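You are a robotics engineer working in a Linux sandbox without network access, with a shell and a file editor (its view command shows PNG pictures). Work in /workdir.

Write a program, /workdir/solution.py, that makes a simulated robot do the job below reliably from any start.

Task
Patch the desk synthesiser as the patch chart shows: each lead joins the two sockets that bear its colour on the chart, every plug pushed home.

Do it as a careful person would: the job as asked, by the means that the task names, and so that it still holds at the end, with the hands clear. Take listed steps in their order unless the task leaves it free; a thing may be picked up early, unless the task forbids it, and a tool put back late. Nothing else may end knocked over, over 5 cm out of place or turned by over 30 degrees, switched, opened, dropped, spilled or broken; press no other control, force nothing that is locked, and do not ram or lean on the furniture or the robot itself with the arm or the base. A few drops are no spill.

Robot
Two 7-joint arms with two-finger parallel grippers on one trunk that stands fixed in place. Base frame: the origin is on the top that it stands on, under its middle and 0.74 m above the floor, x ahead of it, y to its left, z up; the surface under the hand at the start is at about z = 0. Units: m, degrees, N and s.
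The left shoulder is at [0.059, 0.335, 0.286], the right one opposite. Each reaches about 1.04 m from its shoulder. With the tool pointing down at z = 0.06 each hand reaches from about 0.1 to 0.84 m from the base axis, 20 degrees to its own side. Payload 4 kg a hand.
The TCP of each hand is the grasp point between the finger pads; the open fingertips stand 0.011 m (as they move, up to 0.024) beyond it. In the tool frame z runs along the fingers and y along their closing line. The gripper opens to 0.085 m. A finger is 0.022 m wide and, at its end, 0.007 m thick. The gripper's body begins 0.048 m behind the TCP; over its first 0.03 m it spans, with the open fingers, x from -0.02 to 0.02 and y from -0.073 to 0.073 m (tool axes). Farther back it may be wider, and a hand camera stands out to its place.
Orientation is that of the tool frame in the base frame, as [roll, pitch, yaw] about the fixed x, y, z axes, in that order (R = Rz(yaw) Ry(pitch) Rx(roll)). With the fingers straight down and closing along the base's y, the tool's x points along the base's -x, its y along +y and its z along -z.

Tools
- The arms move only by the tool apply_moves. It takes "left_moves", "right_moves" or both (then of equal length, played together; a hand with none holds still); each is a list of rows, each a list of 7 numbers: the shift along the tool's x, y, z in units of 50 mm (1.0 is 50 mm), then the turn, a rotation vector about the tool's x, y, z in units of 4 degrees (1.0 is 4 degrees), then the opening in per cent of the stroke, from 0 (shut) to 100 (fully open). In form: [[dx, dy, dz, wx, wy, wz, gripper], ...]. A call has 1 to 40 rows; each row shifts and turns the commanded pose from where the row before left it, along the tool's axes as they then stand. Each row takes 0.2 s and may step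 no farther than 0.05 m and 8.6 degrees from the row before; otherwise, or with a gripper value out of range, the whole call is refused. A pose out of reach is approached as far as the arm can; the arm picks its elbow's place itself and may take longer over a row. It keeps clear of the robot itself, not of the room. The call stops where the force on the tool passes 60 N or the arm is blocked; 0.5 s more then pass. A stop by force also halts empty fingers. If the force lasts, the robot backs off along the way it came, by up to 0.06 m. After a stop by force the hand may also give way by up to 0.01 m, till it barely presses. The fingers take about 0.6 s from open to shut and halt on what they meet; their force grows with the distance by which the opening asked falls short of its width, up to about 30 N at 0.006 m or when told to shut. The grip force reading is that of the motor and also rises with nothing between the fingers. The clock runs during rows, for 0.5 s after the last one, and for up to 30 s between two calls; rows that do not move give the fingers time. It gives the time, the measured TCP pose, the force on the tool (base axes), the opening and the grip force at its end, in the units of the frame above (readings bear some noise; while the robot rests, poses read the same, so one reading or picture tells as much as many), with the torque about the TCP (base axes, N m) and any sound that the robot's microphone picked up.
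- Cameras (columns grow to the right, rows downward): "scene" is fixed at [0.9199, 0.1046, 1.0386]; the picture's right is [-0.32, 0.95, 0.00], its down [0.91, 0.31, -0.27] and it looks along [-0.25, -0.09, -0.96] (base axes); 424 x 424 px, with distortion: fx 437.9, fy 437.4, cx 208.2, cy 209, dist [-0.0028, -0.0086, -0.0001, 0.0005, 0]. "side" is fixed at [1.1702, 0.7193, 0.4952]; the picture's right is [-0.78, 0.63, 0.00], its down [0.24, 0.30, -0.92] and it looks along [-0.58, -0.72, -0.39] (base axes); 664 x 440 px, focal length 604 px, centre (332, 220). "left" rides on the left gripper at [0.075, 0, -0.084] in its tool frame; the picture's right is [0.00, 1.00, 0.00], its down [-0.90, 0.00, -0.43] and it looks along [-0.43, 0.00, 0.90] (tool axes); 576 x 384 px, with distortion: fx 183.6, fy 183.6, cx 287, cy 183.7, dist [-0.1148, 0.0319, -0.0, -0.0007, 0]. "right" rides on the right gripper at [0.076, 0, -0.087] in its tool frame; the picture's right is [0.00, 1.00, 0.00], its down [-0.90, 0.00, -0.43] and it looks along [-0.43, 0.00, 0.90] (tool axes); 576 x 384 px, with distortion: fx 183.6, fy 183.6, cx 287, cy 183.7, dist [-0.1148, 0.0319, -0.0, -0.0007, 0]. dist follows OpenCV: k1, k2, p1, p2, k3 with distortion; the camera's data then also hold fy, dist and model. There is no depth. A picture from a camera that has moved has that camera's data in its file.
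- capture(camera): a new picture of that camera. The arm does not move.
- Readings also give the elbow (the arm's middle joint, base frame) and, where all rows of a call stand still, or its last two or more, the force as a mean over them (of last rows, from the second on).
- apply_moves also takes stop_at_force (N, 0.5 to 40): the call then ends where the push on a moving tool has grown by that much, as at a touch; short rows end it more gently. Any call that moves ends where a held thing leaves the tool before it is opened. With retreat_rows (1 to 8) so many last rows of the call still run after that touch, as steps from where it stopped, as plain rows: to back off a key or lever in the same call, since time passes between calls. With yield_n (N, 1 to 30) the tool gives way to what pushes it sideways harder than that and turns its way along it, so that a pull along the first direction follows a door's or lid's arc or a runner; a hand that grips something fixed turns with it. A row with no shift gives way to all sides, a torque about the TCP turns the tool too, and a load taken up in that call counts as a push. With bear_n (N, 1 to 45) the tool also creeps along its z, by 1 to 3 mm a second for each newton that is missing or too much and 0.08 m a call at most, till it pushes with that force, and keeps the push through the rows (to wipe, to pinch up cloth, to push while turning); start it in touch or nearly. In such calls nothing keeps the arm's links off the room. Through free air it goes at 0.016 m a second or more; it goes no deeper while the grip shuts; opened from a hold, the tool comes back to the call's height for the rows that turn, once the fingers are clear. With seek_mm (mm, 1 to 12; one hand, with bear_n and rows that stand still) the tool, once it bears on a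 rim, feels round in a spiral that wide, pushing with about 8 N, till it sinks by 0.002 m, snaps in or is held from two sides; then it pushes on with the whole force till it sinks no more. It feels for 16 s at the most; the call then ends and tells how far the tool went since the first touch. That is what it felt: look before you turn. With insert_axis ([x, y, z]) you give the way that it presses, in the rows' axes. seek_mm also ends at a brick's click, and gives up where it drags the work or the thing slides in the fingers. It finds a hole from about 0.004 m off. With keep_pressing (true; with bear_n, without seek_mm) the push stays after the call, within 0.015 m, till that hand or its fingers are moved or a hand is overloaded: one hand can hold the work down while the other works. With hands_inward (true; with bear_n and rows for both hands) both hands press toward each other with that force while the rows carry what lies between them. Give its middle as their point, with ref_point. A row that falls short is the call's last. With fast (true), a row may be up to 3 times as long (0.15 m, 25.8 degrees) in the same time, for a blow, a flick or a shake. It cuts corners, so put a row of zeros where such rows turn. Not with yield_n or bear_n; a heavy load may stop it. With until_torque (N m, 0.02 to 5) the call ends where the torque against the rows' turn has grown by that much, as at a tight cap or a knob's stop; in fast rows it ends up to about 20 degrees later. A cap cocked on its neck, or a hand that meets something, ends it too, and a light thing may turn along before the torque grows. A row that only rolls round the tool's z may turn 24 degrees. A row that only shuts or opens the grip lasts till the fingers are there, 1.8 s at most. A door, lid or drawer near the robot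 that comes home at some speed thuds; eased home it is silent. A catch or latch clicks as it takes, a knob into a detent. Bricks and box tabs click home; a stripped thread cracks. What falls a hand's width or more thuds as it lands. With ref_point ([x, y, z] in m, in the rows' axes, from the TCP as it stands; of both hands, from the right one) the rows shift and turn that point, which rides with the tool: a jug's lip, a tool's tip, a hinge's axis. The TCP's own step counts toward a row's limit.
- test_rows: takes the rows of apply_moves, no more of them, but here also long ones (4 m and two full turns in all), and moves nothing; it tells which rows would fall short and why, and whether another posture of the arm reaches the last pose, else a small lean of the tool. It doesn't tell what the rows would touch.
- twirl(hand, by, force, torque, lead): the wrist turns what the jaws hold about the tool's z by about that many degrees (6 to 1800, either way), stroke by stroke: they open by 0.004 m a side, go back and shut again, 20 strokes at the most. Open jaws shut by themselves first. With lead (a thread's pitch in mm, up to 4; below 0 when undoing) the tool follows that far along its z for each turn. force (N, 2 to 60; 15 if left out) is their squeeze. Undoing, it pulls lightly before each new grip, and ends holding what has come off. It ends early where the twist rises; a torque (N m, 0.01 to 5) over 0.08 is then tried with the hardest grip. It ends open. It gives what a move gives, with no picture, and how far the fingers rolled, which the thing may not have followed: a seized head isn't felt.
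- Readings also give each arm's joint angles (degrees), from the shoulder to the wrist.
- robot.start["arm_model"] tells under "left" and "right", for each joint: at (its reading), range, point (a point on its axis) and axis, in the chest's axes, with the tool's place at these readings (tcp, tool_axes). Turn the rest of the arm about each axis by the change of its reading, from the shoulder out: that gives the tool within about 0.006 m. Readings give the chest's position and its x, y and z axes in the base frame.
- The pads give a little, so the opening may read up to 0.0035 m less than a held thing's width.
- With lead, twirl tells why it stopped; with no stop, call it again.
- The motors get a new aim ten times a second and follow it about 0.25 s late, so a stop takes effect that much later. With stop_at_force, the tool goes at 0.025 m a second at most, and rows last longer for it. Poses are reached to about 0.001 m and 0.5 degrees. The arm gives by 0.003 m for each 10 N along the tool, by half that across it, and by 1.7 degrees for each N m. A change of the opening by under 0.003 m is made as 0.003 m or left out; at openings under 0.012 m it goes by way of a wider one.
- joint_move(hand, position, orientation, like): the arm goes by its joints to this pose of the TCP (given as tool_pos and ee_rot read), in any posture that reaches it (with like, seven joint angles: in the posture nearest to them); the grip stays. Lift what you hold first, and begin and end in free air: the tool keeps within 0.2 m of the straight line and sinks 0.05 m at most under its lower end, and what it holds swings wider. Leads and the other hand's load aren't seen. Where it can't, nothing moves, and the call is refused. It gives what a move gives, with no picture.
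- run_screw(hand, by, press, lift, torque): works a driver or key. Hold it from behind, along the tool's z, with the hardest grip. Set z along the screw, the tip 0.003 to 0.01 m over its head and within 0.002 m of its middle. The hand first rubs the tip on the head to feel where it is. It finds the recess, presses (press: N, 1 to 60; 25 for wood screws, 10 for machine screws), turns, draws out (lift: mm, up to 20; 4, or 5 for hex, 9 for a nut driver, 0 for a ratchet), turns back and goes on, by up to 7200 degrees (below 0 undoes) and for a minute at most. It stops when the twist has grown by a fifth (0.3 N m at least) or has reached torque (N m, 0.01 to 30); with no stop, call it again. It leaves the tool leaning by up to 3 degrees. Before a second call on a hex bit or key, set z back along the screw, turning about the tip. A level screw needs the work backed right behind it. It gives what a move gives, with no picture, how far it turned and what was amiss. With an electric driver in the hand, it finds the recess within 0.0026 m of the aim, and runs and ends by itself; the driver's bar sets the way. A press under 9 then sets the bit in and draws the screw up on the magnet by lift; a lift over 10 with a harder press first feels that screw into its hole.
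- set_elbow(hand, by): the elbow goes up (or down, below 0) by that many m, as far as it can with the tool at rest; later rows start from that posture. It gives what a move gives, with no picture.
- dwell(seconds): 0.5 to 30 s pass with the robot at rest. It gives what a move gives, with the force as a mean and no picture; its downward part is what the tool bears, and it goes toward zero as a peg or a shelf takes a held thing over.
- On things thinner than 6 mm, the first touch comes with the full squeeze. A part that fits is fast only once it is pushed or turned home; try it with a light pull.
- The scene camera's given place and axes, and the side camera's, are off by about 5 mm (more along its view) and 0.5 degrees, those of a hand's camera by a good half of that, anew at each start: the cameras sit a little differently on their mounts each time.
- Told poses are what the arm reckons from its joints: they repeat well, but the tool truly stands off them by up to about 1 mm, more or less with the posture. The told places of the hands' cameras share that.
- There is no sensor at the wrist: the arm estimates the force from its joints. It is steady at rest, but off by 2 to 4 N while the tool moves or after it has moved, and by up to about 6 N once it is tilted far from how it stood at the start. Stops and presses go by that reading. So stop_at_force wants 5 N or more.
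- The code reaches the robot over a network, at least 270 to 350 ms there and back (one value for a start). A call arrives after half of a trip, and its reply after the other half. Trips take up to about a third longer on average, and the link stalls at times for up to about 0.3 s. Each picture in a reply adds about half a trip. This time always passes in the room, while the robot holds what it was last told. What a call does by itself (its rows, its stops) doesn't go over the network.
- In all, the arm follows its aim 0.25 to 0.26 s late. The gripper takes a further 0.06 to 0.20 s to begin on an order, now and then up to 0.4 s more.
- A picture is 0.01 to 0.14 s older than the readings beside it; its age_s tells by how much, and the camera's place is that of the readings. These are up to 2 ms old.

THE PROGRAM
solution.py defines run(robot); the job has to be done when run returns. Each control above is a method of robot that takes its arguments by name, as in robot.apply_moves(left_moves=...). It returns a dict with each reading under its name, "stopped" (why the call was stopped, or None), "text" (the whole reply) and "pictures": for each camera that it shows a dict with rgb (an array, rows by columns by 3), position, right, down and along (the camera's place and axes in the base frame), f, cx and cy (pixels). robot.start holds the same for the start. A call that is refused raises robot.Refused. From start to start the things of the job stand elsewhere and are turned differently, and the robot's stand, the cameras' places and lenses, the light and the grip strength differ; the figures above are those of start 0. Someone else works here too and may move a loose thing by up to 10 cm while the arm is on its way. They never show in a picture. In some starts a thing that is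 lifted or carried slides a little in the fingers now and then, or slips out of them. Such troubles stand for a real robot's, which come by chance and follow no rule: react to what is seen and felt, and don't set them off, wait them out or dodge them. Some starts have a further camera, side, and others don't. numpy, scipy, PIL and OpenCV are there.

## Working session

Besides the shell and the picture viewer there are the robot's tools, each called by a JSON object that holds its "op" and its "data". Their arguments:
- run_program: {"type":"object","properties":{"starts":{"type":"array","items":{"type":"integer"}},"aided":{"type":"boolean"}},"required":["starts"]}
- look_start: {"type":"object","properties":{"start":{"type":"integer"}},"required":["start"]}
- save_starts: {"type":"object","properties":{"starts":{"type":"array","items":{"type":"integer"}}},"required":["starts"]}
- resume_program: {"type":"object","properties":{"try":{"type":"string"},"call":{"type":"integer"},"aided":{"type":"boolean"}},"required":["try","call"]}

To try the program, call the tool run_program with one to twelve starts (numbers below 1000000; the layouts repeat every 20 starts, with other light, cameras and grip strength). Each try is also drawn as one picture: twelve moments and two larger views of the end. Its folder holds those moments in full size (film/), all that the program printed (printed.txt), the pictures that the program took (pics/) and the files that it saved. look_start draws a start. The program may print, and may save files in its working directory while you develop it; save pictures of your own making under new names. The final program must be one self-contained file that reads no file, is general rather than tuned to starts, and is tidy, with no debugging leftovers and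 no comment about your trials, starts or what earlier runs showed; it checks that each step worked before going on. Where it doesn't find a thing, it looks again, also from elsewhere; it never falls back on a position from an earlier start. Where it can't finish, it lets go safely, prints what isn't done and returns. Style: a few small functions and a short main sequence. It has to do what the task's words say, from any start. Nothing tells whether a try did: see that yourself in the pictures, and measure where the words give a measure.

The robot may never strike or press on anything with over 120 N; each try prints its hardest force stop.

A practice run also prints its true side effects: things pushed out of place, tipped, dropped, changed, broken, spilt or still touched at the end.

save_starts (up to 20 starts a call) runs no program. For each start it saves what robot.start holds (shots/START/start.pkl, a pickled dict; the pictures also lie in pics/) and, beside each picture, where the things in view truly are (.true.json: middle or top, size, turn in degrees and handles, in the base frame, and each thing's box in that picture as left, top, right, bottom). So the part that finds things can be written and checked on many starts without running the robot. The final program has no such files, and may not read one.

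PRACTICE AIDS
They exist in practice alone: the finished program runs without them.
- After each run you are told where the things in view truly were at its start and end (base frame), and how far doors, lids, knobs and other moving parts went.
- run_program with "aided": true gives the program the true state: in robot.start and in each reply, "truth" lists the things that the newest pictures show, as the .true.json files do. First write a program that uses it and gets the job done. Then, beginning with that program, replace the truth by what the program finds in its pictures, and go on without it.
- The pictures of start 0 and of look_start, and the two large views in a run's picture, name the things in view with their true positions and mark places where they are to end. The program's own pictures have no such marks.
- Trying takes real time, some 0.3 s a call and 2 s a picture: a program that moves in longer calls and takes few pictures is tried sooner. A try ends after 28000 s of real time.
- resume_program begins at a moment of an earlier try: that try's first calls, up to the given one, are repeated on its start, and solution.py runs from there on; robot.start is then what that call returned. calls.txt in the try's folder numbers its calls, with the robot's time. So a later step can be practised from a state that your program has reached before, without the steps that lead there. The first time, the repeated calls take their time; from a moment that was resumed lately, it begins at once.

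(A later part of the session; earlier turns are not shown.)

View /workdir/view/ends3.png

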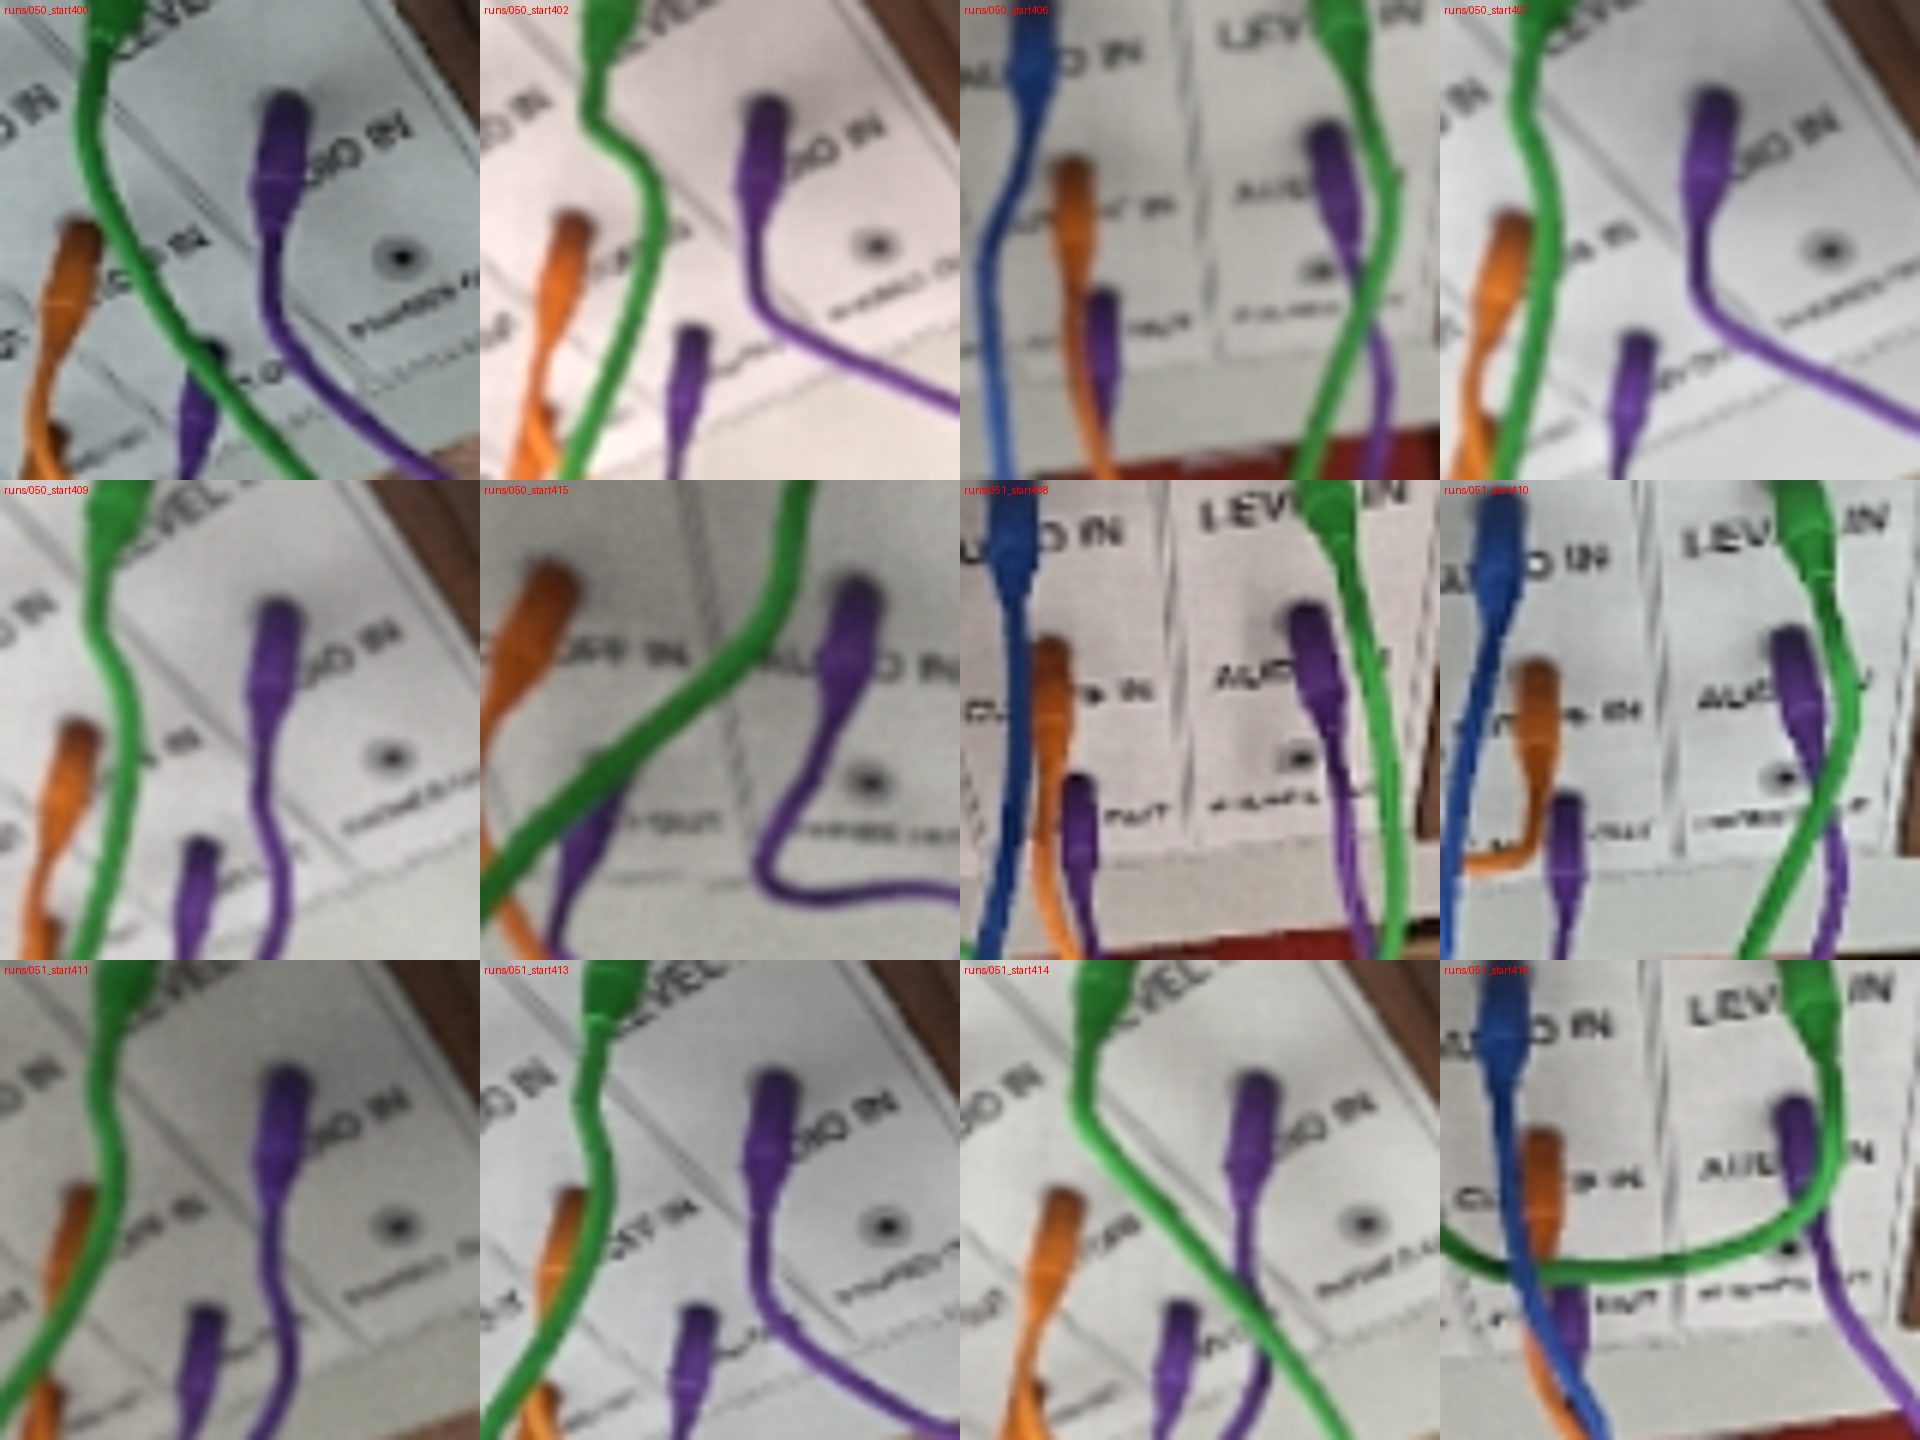

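```bash
cd /workdir && cat runs/051_start410/printed.txt | head -20; python3 - <<'E'
import glob,os
from PIL import Image, ImageDraw
r='runs/051_start411'
a=Image.open(r+'/pics/890_right.png').convert('RGB').resize((1152,768),Image.BICUBIC)
a.save('view/a.png')
E
cat dev/p.py | head -40; ls runs/051_start410/pics | grep png | sort -n | tr '\n' ' '
```

```text
patch: the plug slipped in the right hand
patch: no way for the hands is clear
patch: no way for the hands is clear
patch: the plug sits badly in the right hand
patch: the plug sits badly in the right hand
patch: the plug sits badly in the right hand
patch: no way for the hands is clear
patch: no way for the hands is clear
patch: the plug has slid in the right hand
patch: the plug slipped in the right hand
patch: no way for the hands is clear
All leads are patched.
# p.py run "calls" cols scale [crop]
from lg import *
ims=[]
for spec in sys.argv[1].split(';'):
    d,sel=spec.split(':');C=caps(load(d));sel=eval(sel)
    for c in C:
        if c['n'] in sel:
            im=pic(c['e'])[1]['rgb'][...,::-1].copy()
            if c['cam']=='side': im=im[56:,88:]
            if len(sys.argv)>4: y0,y1,x0,x1=eval(sys.argv[4]);im=im[y0:y1,x0:x1].copy()
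            cv2.putText(im,f"{c['n']}{c['cam'][0]}",(2,12),0,0.45,(255,0,255));ims.append(im)
cv2.imwrite('view/a.png',mont(ims,int(sys.argv[2]),float(sys.argv[3])))
000_left.png 000_right.png 000_scene.png 000_side.png 009_scene.png 014_left.png 018_left.png 023_left.png 028_left.png 033_left.png 041_right.png 045_right.png 050_right.png 055_right.png 060_right.png 064_scene.png 068_left.png 077_left.png 093_right.png 096_right.png 100_right.png 115_right.png 116_left.png 120_left.png 121_right.png 127_left.png 130_left.png 160_right.png 165_right.png 195_scene.png 200_right.png 210_right.png 226_left.png 228_left.png 232_left.png 244_right.png 245_left.png 249_left.png 250_right.png 253_left.png 258_left.png 296_right.png 299_right.png 321_scene.png 325_right.png 332_right.png 347_left.png 349_left.png 353_left.png 364_right.png 366_left.png 371_left.png 372_right.png 401_right.png 403_right.png 413_right.png 415_right.png 420_right.png 438_right.png 440_right.png 445_right.png 457_right.png 458_left.png 461_right.png 462_left.png 479_right.png 481_right.png 483_right.png 487_right.png 503_right.png 504_left.png 508_right.png 509_left.png 524_right.png 526_right.png 528_right.png 531_right.png 547_right.png 548_left.png 563_right.png 565_right.png 585_scene.png 590_right.png 596_right.png 613_left.png 615_left.png 625_left.png 627_left.png 641_left.png 643_left.png 651_left.png 653_left.png 660_left.png 683_right.png 685_right.png 694_right.png 696_right.png 707_right.png 724_right.png 725_left.png 731_left.png 732_right.png 735_left.png 738_left.png 762_right.png 765_right.png 772_right.png 773_left.png 780_right.png 784_right.png 806_scene.png 811_left.png 819_left.png 831_right.png 833_right.png 837_right.png 852_right.png 853_left.png 859_left.png 860_right.png 863_left.png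 866_left.png 890_right.png 894_right.png 921_scene.png 925_right.png 933_right.png 946_left.png 948_left.png 951_left.png 969_right.png 971_right.png 980_right.png 982_right.png 995_right.png 997_right.png 1000_right.png 1016_right.png 1017_left.png 1022_left.png 1023_right.png 1026_left.png 1029_left.png 1057_right.png 1060_right.png 1086_scene.png 1090_left.png 1098_left.png 1111_right.png 1113_right.png 1117_right.png 1132_right.png 1133_left.png 1137_left.png 1138_right.png 1143_left.png 1146_left.png 1172_right.png 1175_right.png 1203_left.png 1210_right.png 1217_left.png 
```

View /workdir/view/a.png

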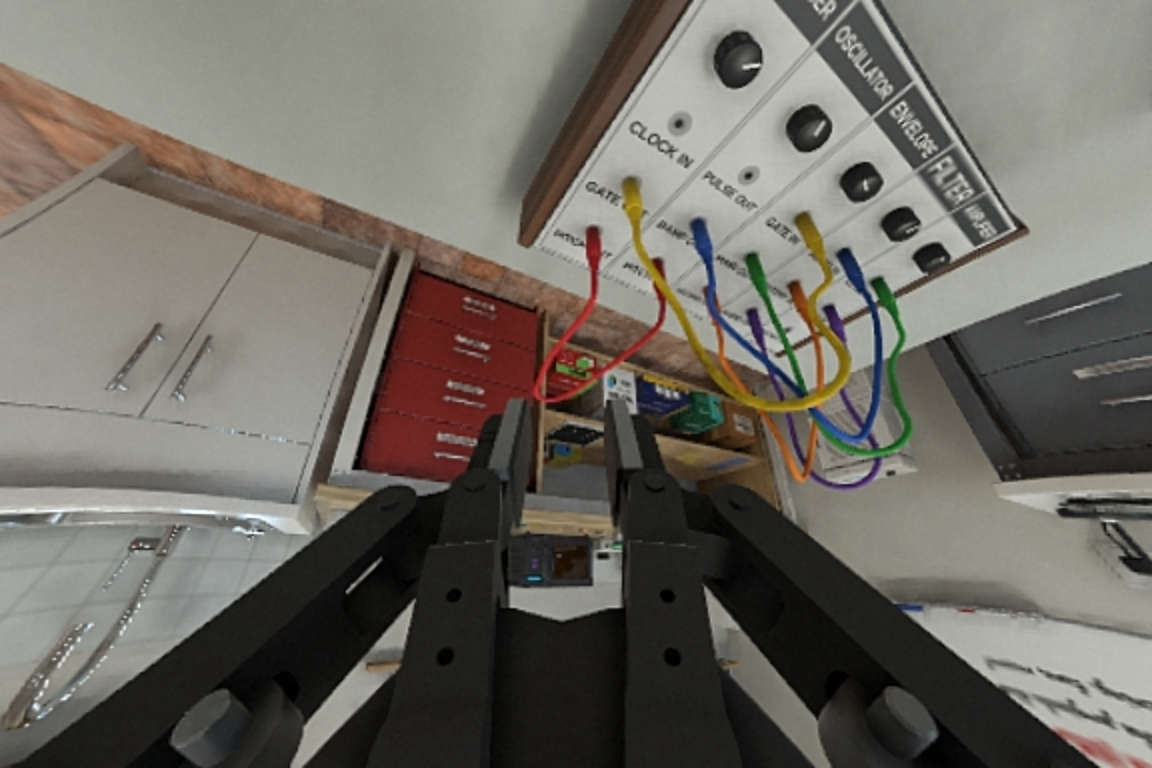

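View /workdir/runs/051_start410/film.png

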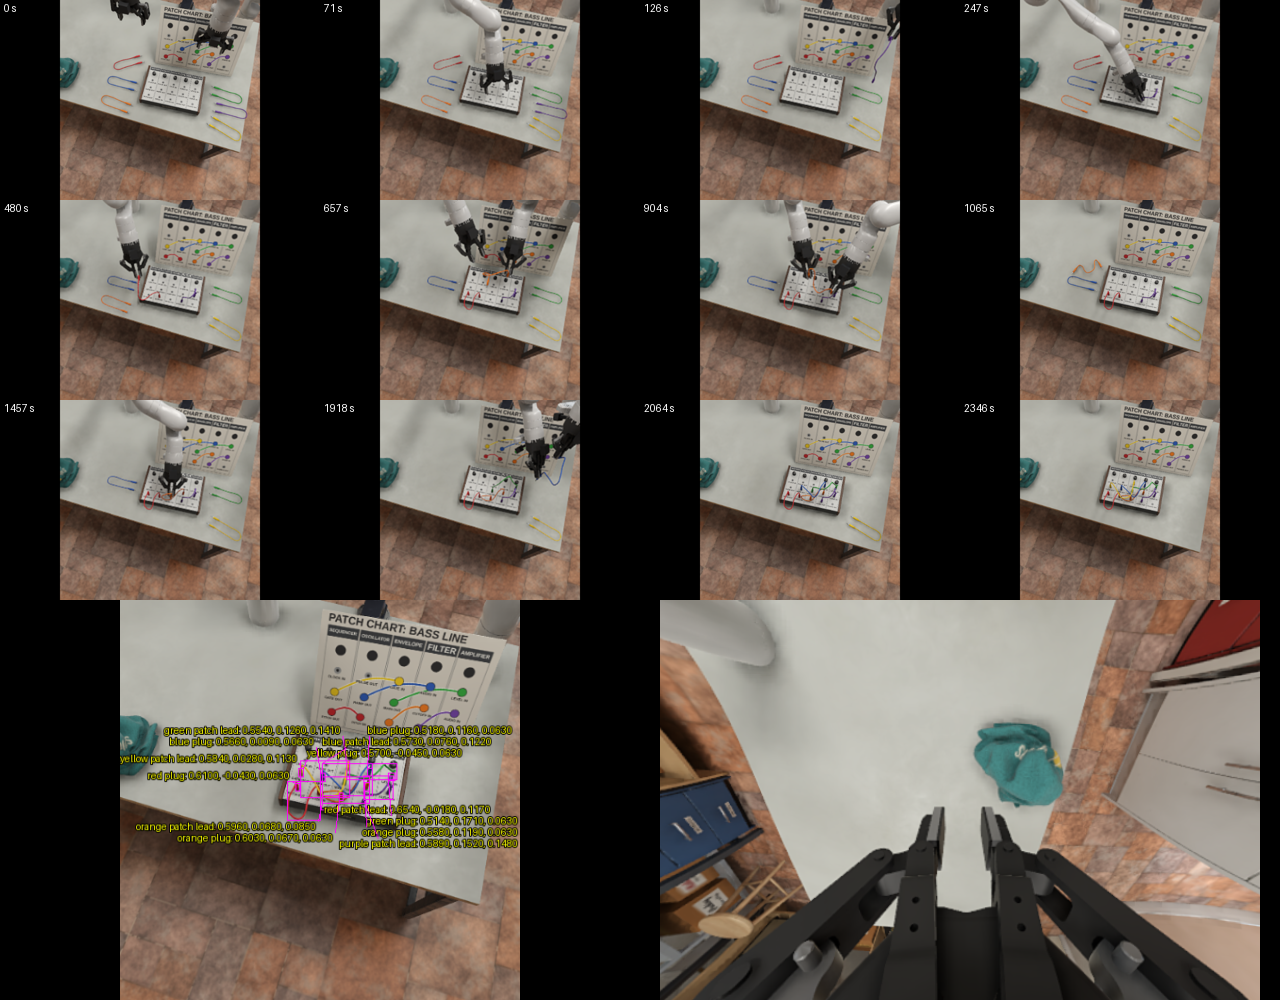

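```bash
cd /workdir && cat > /tmp/mm.py <<'E'
import sys,glob,os
from PIL import Image, ImageDraw
r=sys.argv[1];lo,hi=map(int,sys.argv[2].split(':'));cols=int(sys.argv[3]);s=float(sys.argv[4])
ps=[p for p in sorted(glob.glob(r+'/pics/*.png'),key=lambda p:int(os.path.basename(p).split('_')[0])) if lo<=int(os.path.basename(p).split('_')[0])<=hi]
W,H=int(576*s),int(384*s)
out=Image.new('RGB',(W*cols,H*((len(ps)+cols-1)//cols)))
for i,p in enumerate(ps):
    im=Image.open(p).convert('RGB').resize((W,H))
    ImageDraw.Draw(im).text((4,4),os.path.basename(p),fill=(255,0,255))
    out.paste(im,((i%cols)*W,(i//cols)*H))
out.save('view/a.png')
E
python3 /tmp/mm.py runs/051_start410 325:565 6 0.55; cat src/h_hand.py
```

```text
# ---------------------------------------------------------------- taking the plugs tip down

# A plug goes in with the hand leaning, so that its cable passes clear of the hand.
TAKING_HOLD = hold_for(44, 0.008, -0.008)
PUSHING_HOLD = hold_for(40, 0.012, -0.011)
HANGING_DIRECTIONS = np.array([np.sin(tilt) * heading(angle) - np.cos(tilt) * UP for tilt in np.arange(0, 1.3, 0.18)
                               for angle in np.linspace(0, 2 * np.pi, 1 + int(28 * np.sin(tilt)), endpoint=False)])


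def tool_for(plug, toward, hold):
    """The tool pose, leaning toward an azimuth, at which a plug held like this has the given pose."""
    axes = frame(plug[1], heading(toward)) @ frame(hold[1], np.array([1.0, 0, 0])).T
    return plug[0] - axes @ hold[0], axes


def well_held(rig, hand):
    """Whether the pin can be set into a socket without the fingers or the camera meeting the panel."""
    if not rig.held[hand] or hand in rig.slipped:
        return False
    centre, axis = rig.held[hand]
    lowest = (np.array([0.011, 0, 0.024]) - centre) @ axis
    return 28 < np.degrees(np.arctan2(axis[0], axis[2])) < 52 and -0.002 < lowest < 0.014


def held_backward(rig, hand):
    """Whether the hand's plug points away from its camera, and the cable leaves toward that."""
    return bool(rig.held[hand]) and rig.held[hand][1][0] < 0


def offering(rig, hand, swing, lean):
    """Leaning tool axes with which the held plug's cable leaves upward, and so isn't kinked."""
    if held_backward(rig, hand):
        return leaning(backward(hand, swing - 150), -lean)
    return leaning(backward(hand, swing), lean)


def dangle(rig, holder, spot, axes):
    """The holder's pose, with these axes, from which the free plug hangs at a spot."""
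    centre, way = (axes @ part for part in rig.held[holder])
    return spot + 0.07 * unit(way * [1, 1, 0]) + (0.252 + 0.058 * way[2]) * UP - centre, axes


def viewing_poses(taker, spot, stoop=0.0):
    """Poses from which a hand sees a dangling plug from different sides. It stoops to pass under the holder."""
    toward = backward(taker, 50)
    aside = heading(toward - SIDE[taker] * np.pi / 2)
    return [(spot + back * heading(toward) + shift * aside + (rise - 0.14 * stoop) * UP, leaning(toward, 0.6 + stoop))
            for back, shift, rise in ((0.04, 0.11, 0.09), (0.07, 0, 0.08), (0.1, 0.07, 0.04))]


def abreast(rig, place):
    """Goals for the two hands, level with each other, high on either side of a place."""
    return [{hand: (place * [1, 1, 0] + [forward, 0, OVER_ARCHES] + 0.065 * heading(np.radians(skew + 90 * side)),
                    offering(rig, hand, 30 - side * skew, lean)) for hand, side in SIDE.items()}
            for forward, lean, skew in itertools.product((0, 0.05), (0.65, 0.45), (0, 20, -20, 40, -40))]


def side_by_side(rig, desk, place):
    take_up(rig, desk, [[goals] for goals in abreast(rig, place)], 0.15)


def plan_hand_over(rig, desk, holder):
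    """Where the free plug is to hang, over the bare table if both arms reach it there, and the holder's pose."""
    taker, options = OTHER[holder], []
    places = ((0.26, 0.16, 0), (0.22, 0.16, 0.2), (-0.24, 0.16, 0.6), (0, 0.24, 0.8))
    for x, (y, z, dislike) in itertools.product((-0.04, 0, -0.08), places):
        spot = to_base(desk.synth, [x, SIDE[holder] * y, z])
        dislike += 10 * max(0.42 - np.hypot(*spot[:2]), 0)
        poses = viewing_poses(taker, spot)[:2] + [tool_for((spot, -UP), backward(taker, 50), TAKING_HOLD)]
        least = max(0.4, min(cost(rig, desk, goals, 0) for goals in abreast(rig, spot)))
        for swing, lean in itertools.product((18, 0, -15), (0.3, 0.1)):
            above = dangle(rig, holder, spot, offering(rig, holder, swing, lean))
            effort = max(cost(rig, desk, {holder: above, taker: pose}, 50) for pose in poses)
            options.append((max(effort, least) + dislike, spot, above))
    note("spot", holder, min(o[0] for o in options), divmod(int(np.argmin([o[0] for o in options])), 6))  # DEV
    return min(options, key=lambda option: option[0])[1:]


def drop_plug(rig, desk, taker, spot, above):
    """Bring the taker's plug under the holder, with some slack left in the cable, and let go of it."""
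    axes = offering(rig, taker, 50, 0.7)
    away = unit(axes[:, 2] * [-1, -1, 0])
    rise = 0.035 + 0.045 * (1 + (axes @ rig.held[taker][1])[2]) + 0.02 * len(rig.slipped)
    place = spot + 0.04 * held_backward(rig, taker) * away
    take_up(rig, desk, [[{OTHER[taker]: above, taker: (place + [aside, SIDE[taker] * aside, rise], axes)}]
                        for aside in (0, 0.015, 0.03, 0.045)], 0.15)
    rig.grip(taker, 50)
    rig.move({taker: (rig.pose(taker)[0] + 0.06 * away + max(0.07 - rise, 0) * UP, axes)})
    rig.wait(3)


def let_dangle(rig, desk, holder):
    """Let the other plug hang free from the holder. Gives the spot where it hangs."""
    taker, (spot, above) = OTHER[holder], plan_hand_over(rig, desk, holder)
    if rig.held[taker]:
        side_by_side(rig, desk, np.mean([rig.pose(hand)[0] for hand in SIDE], axis=0))
        side_by_side(rig, desk, spot)
        drop_plug(rig, desk, taker, spot, above)
    else:
        park(rig, desk, taker)
        carry(rig, desk, holder, above)
        travel(rig, desk, taker, viewing_poses(taker, spot)[0], floor=OVER_ARCHES)
    return spot


def fit_dangling(hand, colour, plug, views):
    plug = fit_plug(views, colour, plug, heading(backward(hand, 50)), [0.003, 0.003, 0.003, 0.15, 0.15])[0]
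    note("take", hand, plug[0], plug[1])  # DEV
    return plug


def find_dangling(rig, desk, hand, colour, spot, stoop=0.0):
    """Look at the dangling plug from two sides. Gives its pose and the views."""
    views, span = [], np.arange(-0.09, 0.09, 0.003)
    centres = spot + lattice(span, span, span[10:])
    for pose in viewing_poses(hand, spot, stoop):
        if cost(rig, desk, {hand: pose}) > 6:
            continue
        rig.move({hand: pose})
        views.append(rig.look(hand))
        for other in views[-2::-1]:
            pair = [other, views[-1]]
            found = search_plugs(pair[::-1], colour, centres, HANGING_DIRECTIONS)
            if found: note("dangling", found[0][0], found[0][1][0] - spot, found[0][1][1])  # DEV
            if found and found[0][0] > 0.5:
                return fit_dangling(hand, colour, found[0][1], pair), pair
    raise Trouble("the dangling plug can't be seen")


def taking_sides(hand):
    return [backward(hand, swing) for swing in (50, 35, 65, 20, 80, 0, 100, -20)]


def pushing(plug, toward):
    """A penalty for taking a plug whose tip points at the hand: the hand would push its cable away."""
    return (max(plug[1] @ heading(toward) - 0.15, 0) / 0.12) ** 2


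def taking_poses(plug, toward):
    """The poses, leaning toward an azimuth, just short of a dangling plug and with the fingers round it."""
    axis = unit(plug[1] + np.clip(-plug[1] @ heading(toward) / 2, 0, 0.07) * heading(toward))
    position, axes = tool_for((plug[0], axis), toward, TAKING_HOLD)
    return [(position + back * frame(axis, heading(toward))[:, 0], axes) for back in (0.03, 0)]


def turn_kink(rig, desk, holder, colour, plug):
    """Turn the holder about a plug that hangs askew, till that points a way in which it can be taken. Finds it anew.

    A small lift helps the plug to follow. A wide turn would wind the cable round the fingers on the way back.
    """
    taker, (position, axes), routes, dislikes = OTHER[holder], rig.pose(holder), [], []
    ways = list(itertools.product((0, 0.25), np.radians([0, 25, -25, 50, -50, 75, -75, 100, -100]),
                                  (axes, leaning(facing(rig, holder), 0)), taking_sides(taker)))
    for stoop, angle, tool, toward in ways:
        spin = turn(angle * UP)
        above = within_stretch(rig.shoulder[holder], (plug[0] + spin @ (position - plug[0]), spin @ tool))
        turned, roll = (plug[0], spin @ plug[1]), tilt_and_roll(holder, above[1])[3] - tilt_and_roll(holder, axes)[3]
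        poses = viewing_poses(taker, plug[0], stoop)[:2] + taking_poses(turned, toward)
        routes.append([{holder: above, taker: pose} for pose in poses])
        dislikes.append(pushing(turned, toward) + (roll / 2) ** 2)
    best = easiest(rig, desk, routes, dislikes)
    goals = routes[best][0]
    rig.move({taker: goals[taker]})
    rig.move({holder: (goals[holder][0] + 0.03 * UP, goals[holder][1])}, 0.1)
    rig.move(goals, 0.1)
    rig.wait(2)
    return find_dangling(rig, desk, taker, colour, plug[0], ways[best][0])


def take_dangling(rig, desk, hand, colour, plug, views):
    """Close in on a dangling plug from the side that suits the arm, look once more and grip it."""
    sides = taking_sides(hand)
    toward = sides[easiest(rig, desk, [[{hand: pose} for pose in taking_poses(plug, side)] for side in sides],
                           [pushing(plug, side) for side in sides])]
    rig.move({hand: taking_poses(plug, toward)[0]}, 0.14)
    plug = fit_dangling(hand, colour, plug, views + [rig.look(hand)])
    take_up(rig, desk, [[{hand: taking_poses(plug, toward)[1]}]], 0.05)
    if not close_on_plug(rig, hand, TAKING_HOLD):
        rig.move({hand: drawn_back(rig.pose(hand), 0.06)})
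        raise Trouble("the dangling plug was missed")


def hand_over(rig, desk, holder, colour):
    """Let the other plug dangle from the holder and take it, anew if need be, with the other hand."""
    taker = OTHER[holder]
    if not rig.held[taker]:
        rig.opening[taker] = 50
    spot = let_dangle(rig, desk, holder)
    plug, views = find_dangling(rig, desk, taker, colour, spot)
    if all(cost(rig, desk, {taker: taking_poses(plug, side)[1]}) + pushing(plug, side) > 1.2
           for side in taking_sides(taker)):
        note("turn kink")  # DEV
        plug, views = turn_kink(rig, desk, holder, colour, plug)
    take_dangling(rig, desk, taker, colour, plug, views)
    side_by_side(rig, desk, spot)


def take_both(rig, desk, colour):
    """Go on until each hand holds one of the lead's plugs well."""
    if not any(rig.held.values()):
        pick_up(rig, desk, colour)
    while not all(well_held(rig, hand) for hand in SIDE):
        holder = max(SIDE, key=lambda hand: (well_held(rig, hand), bool(rig.held[hand]), hand not in rig.slipped))
        hand_over(rig, desk, holder, colour)
```

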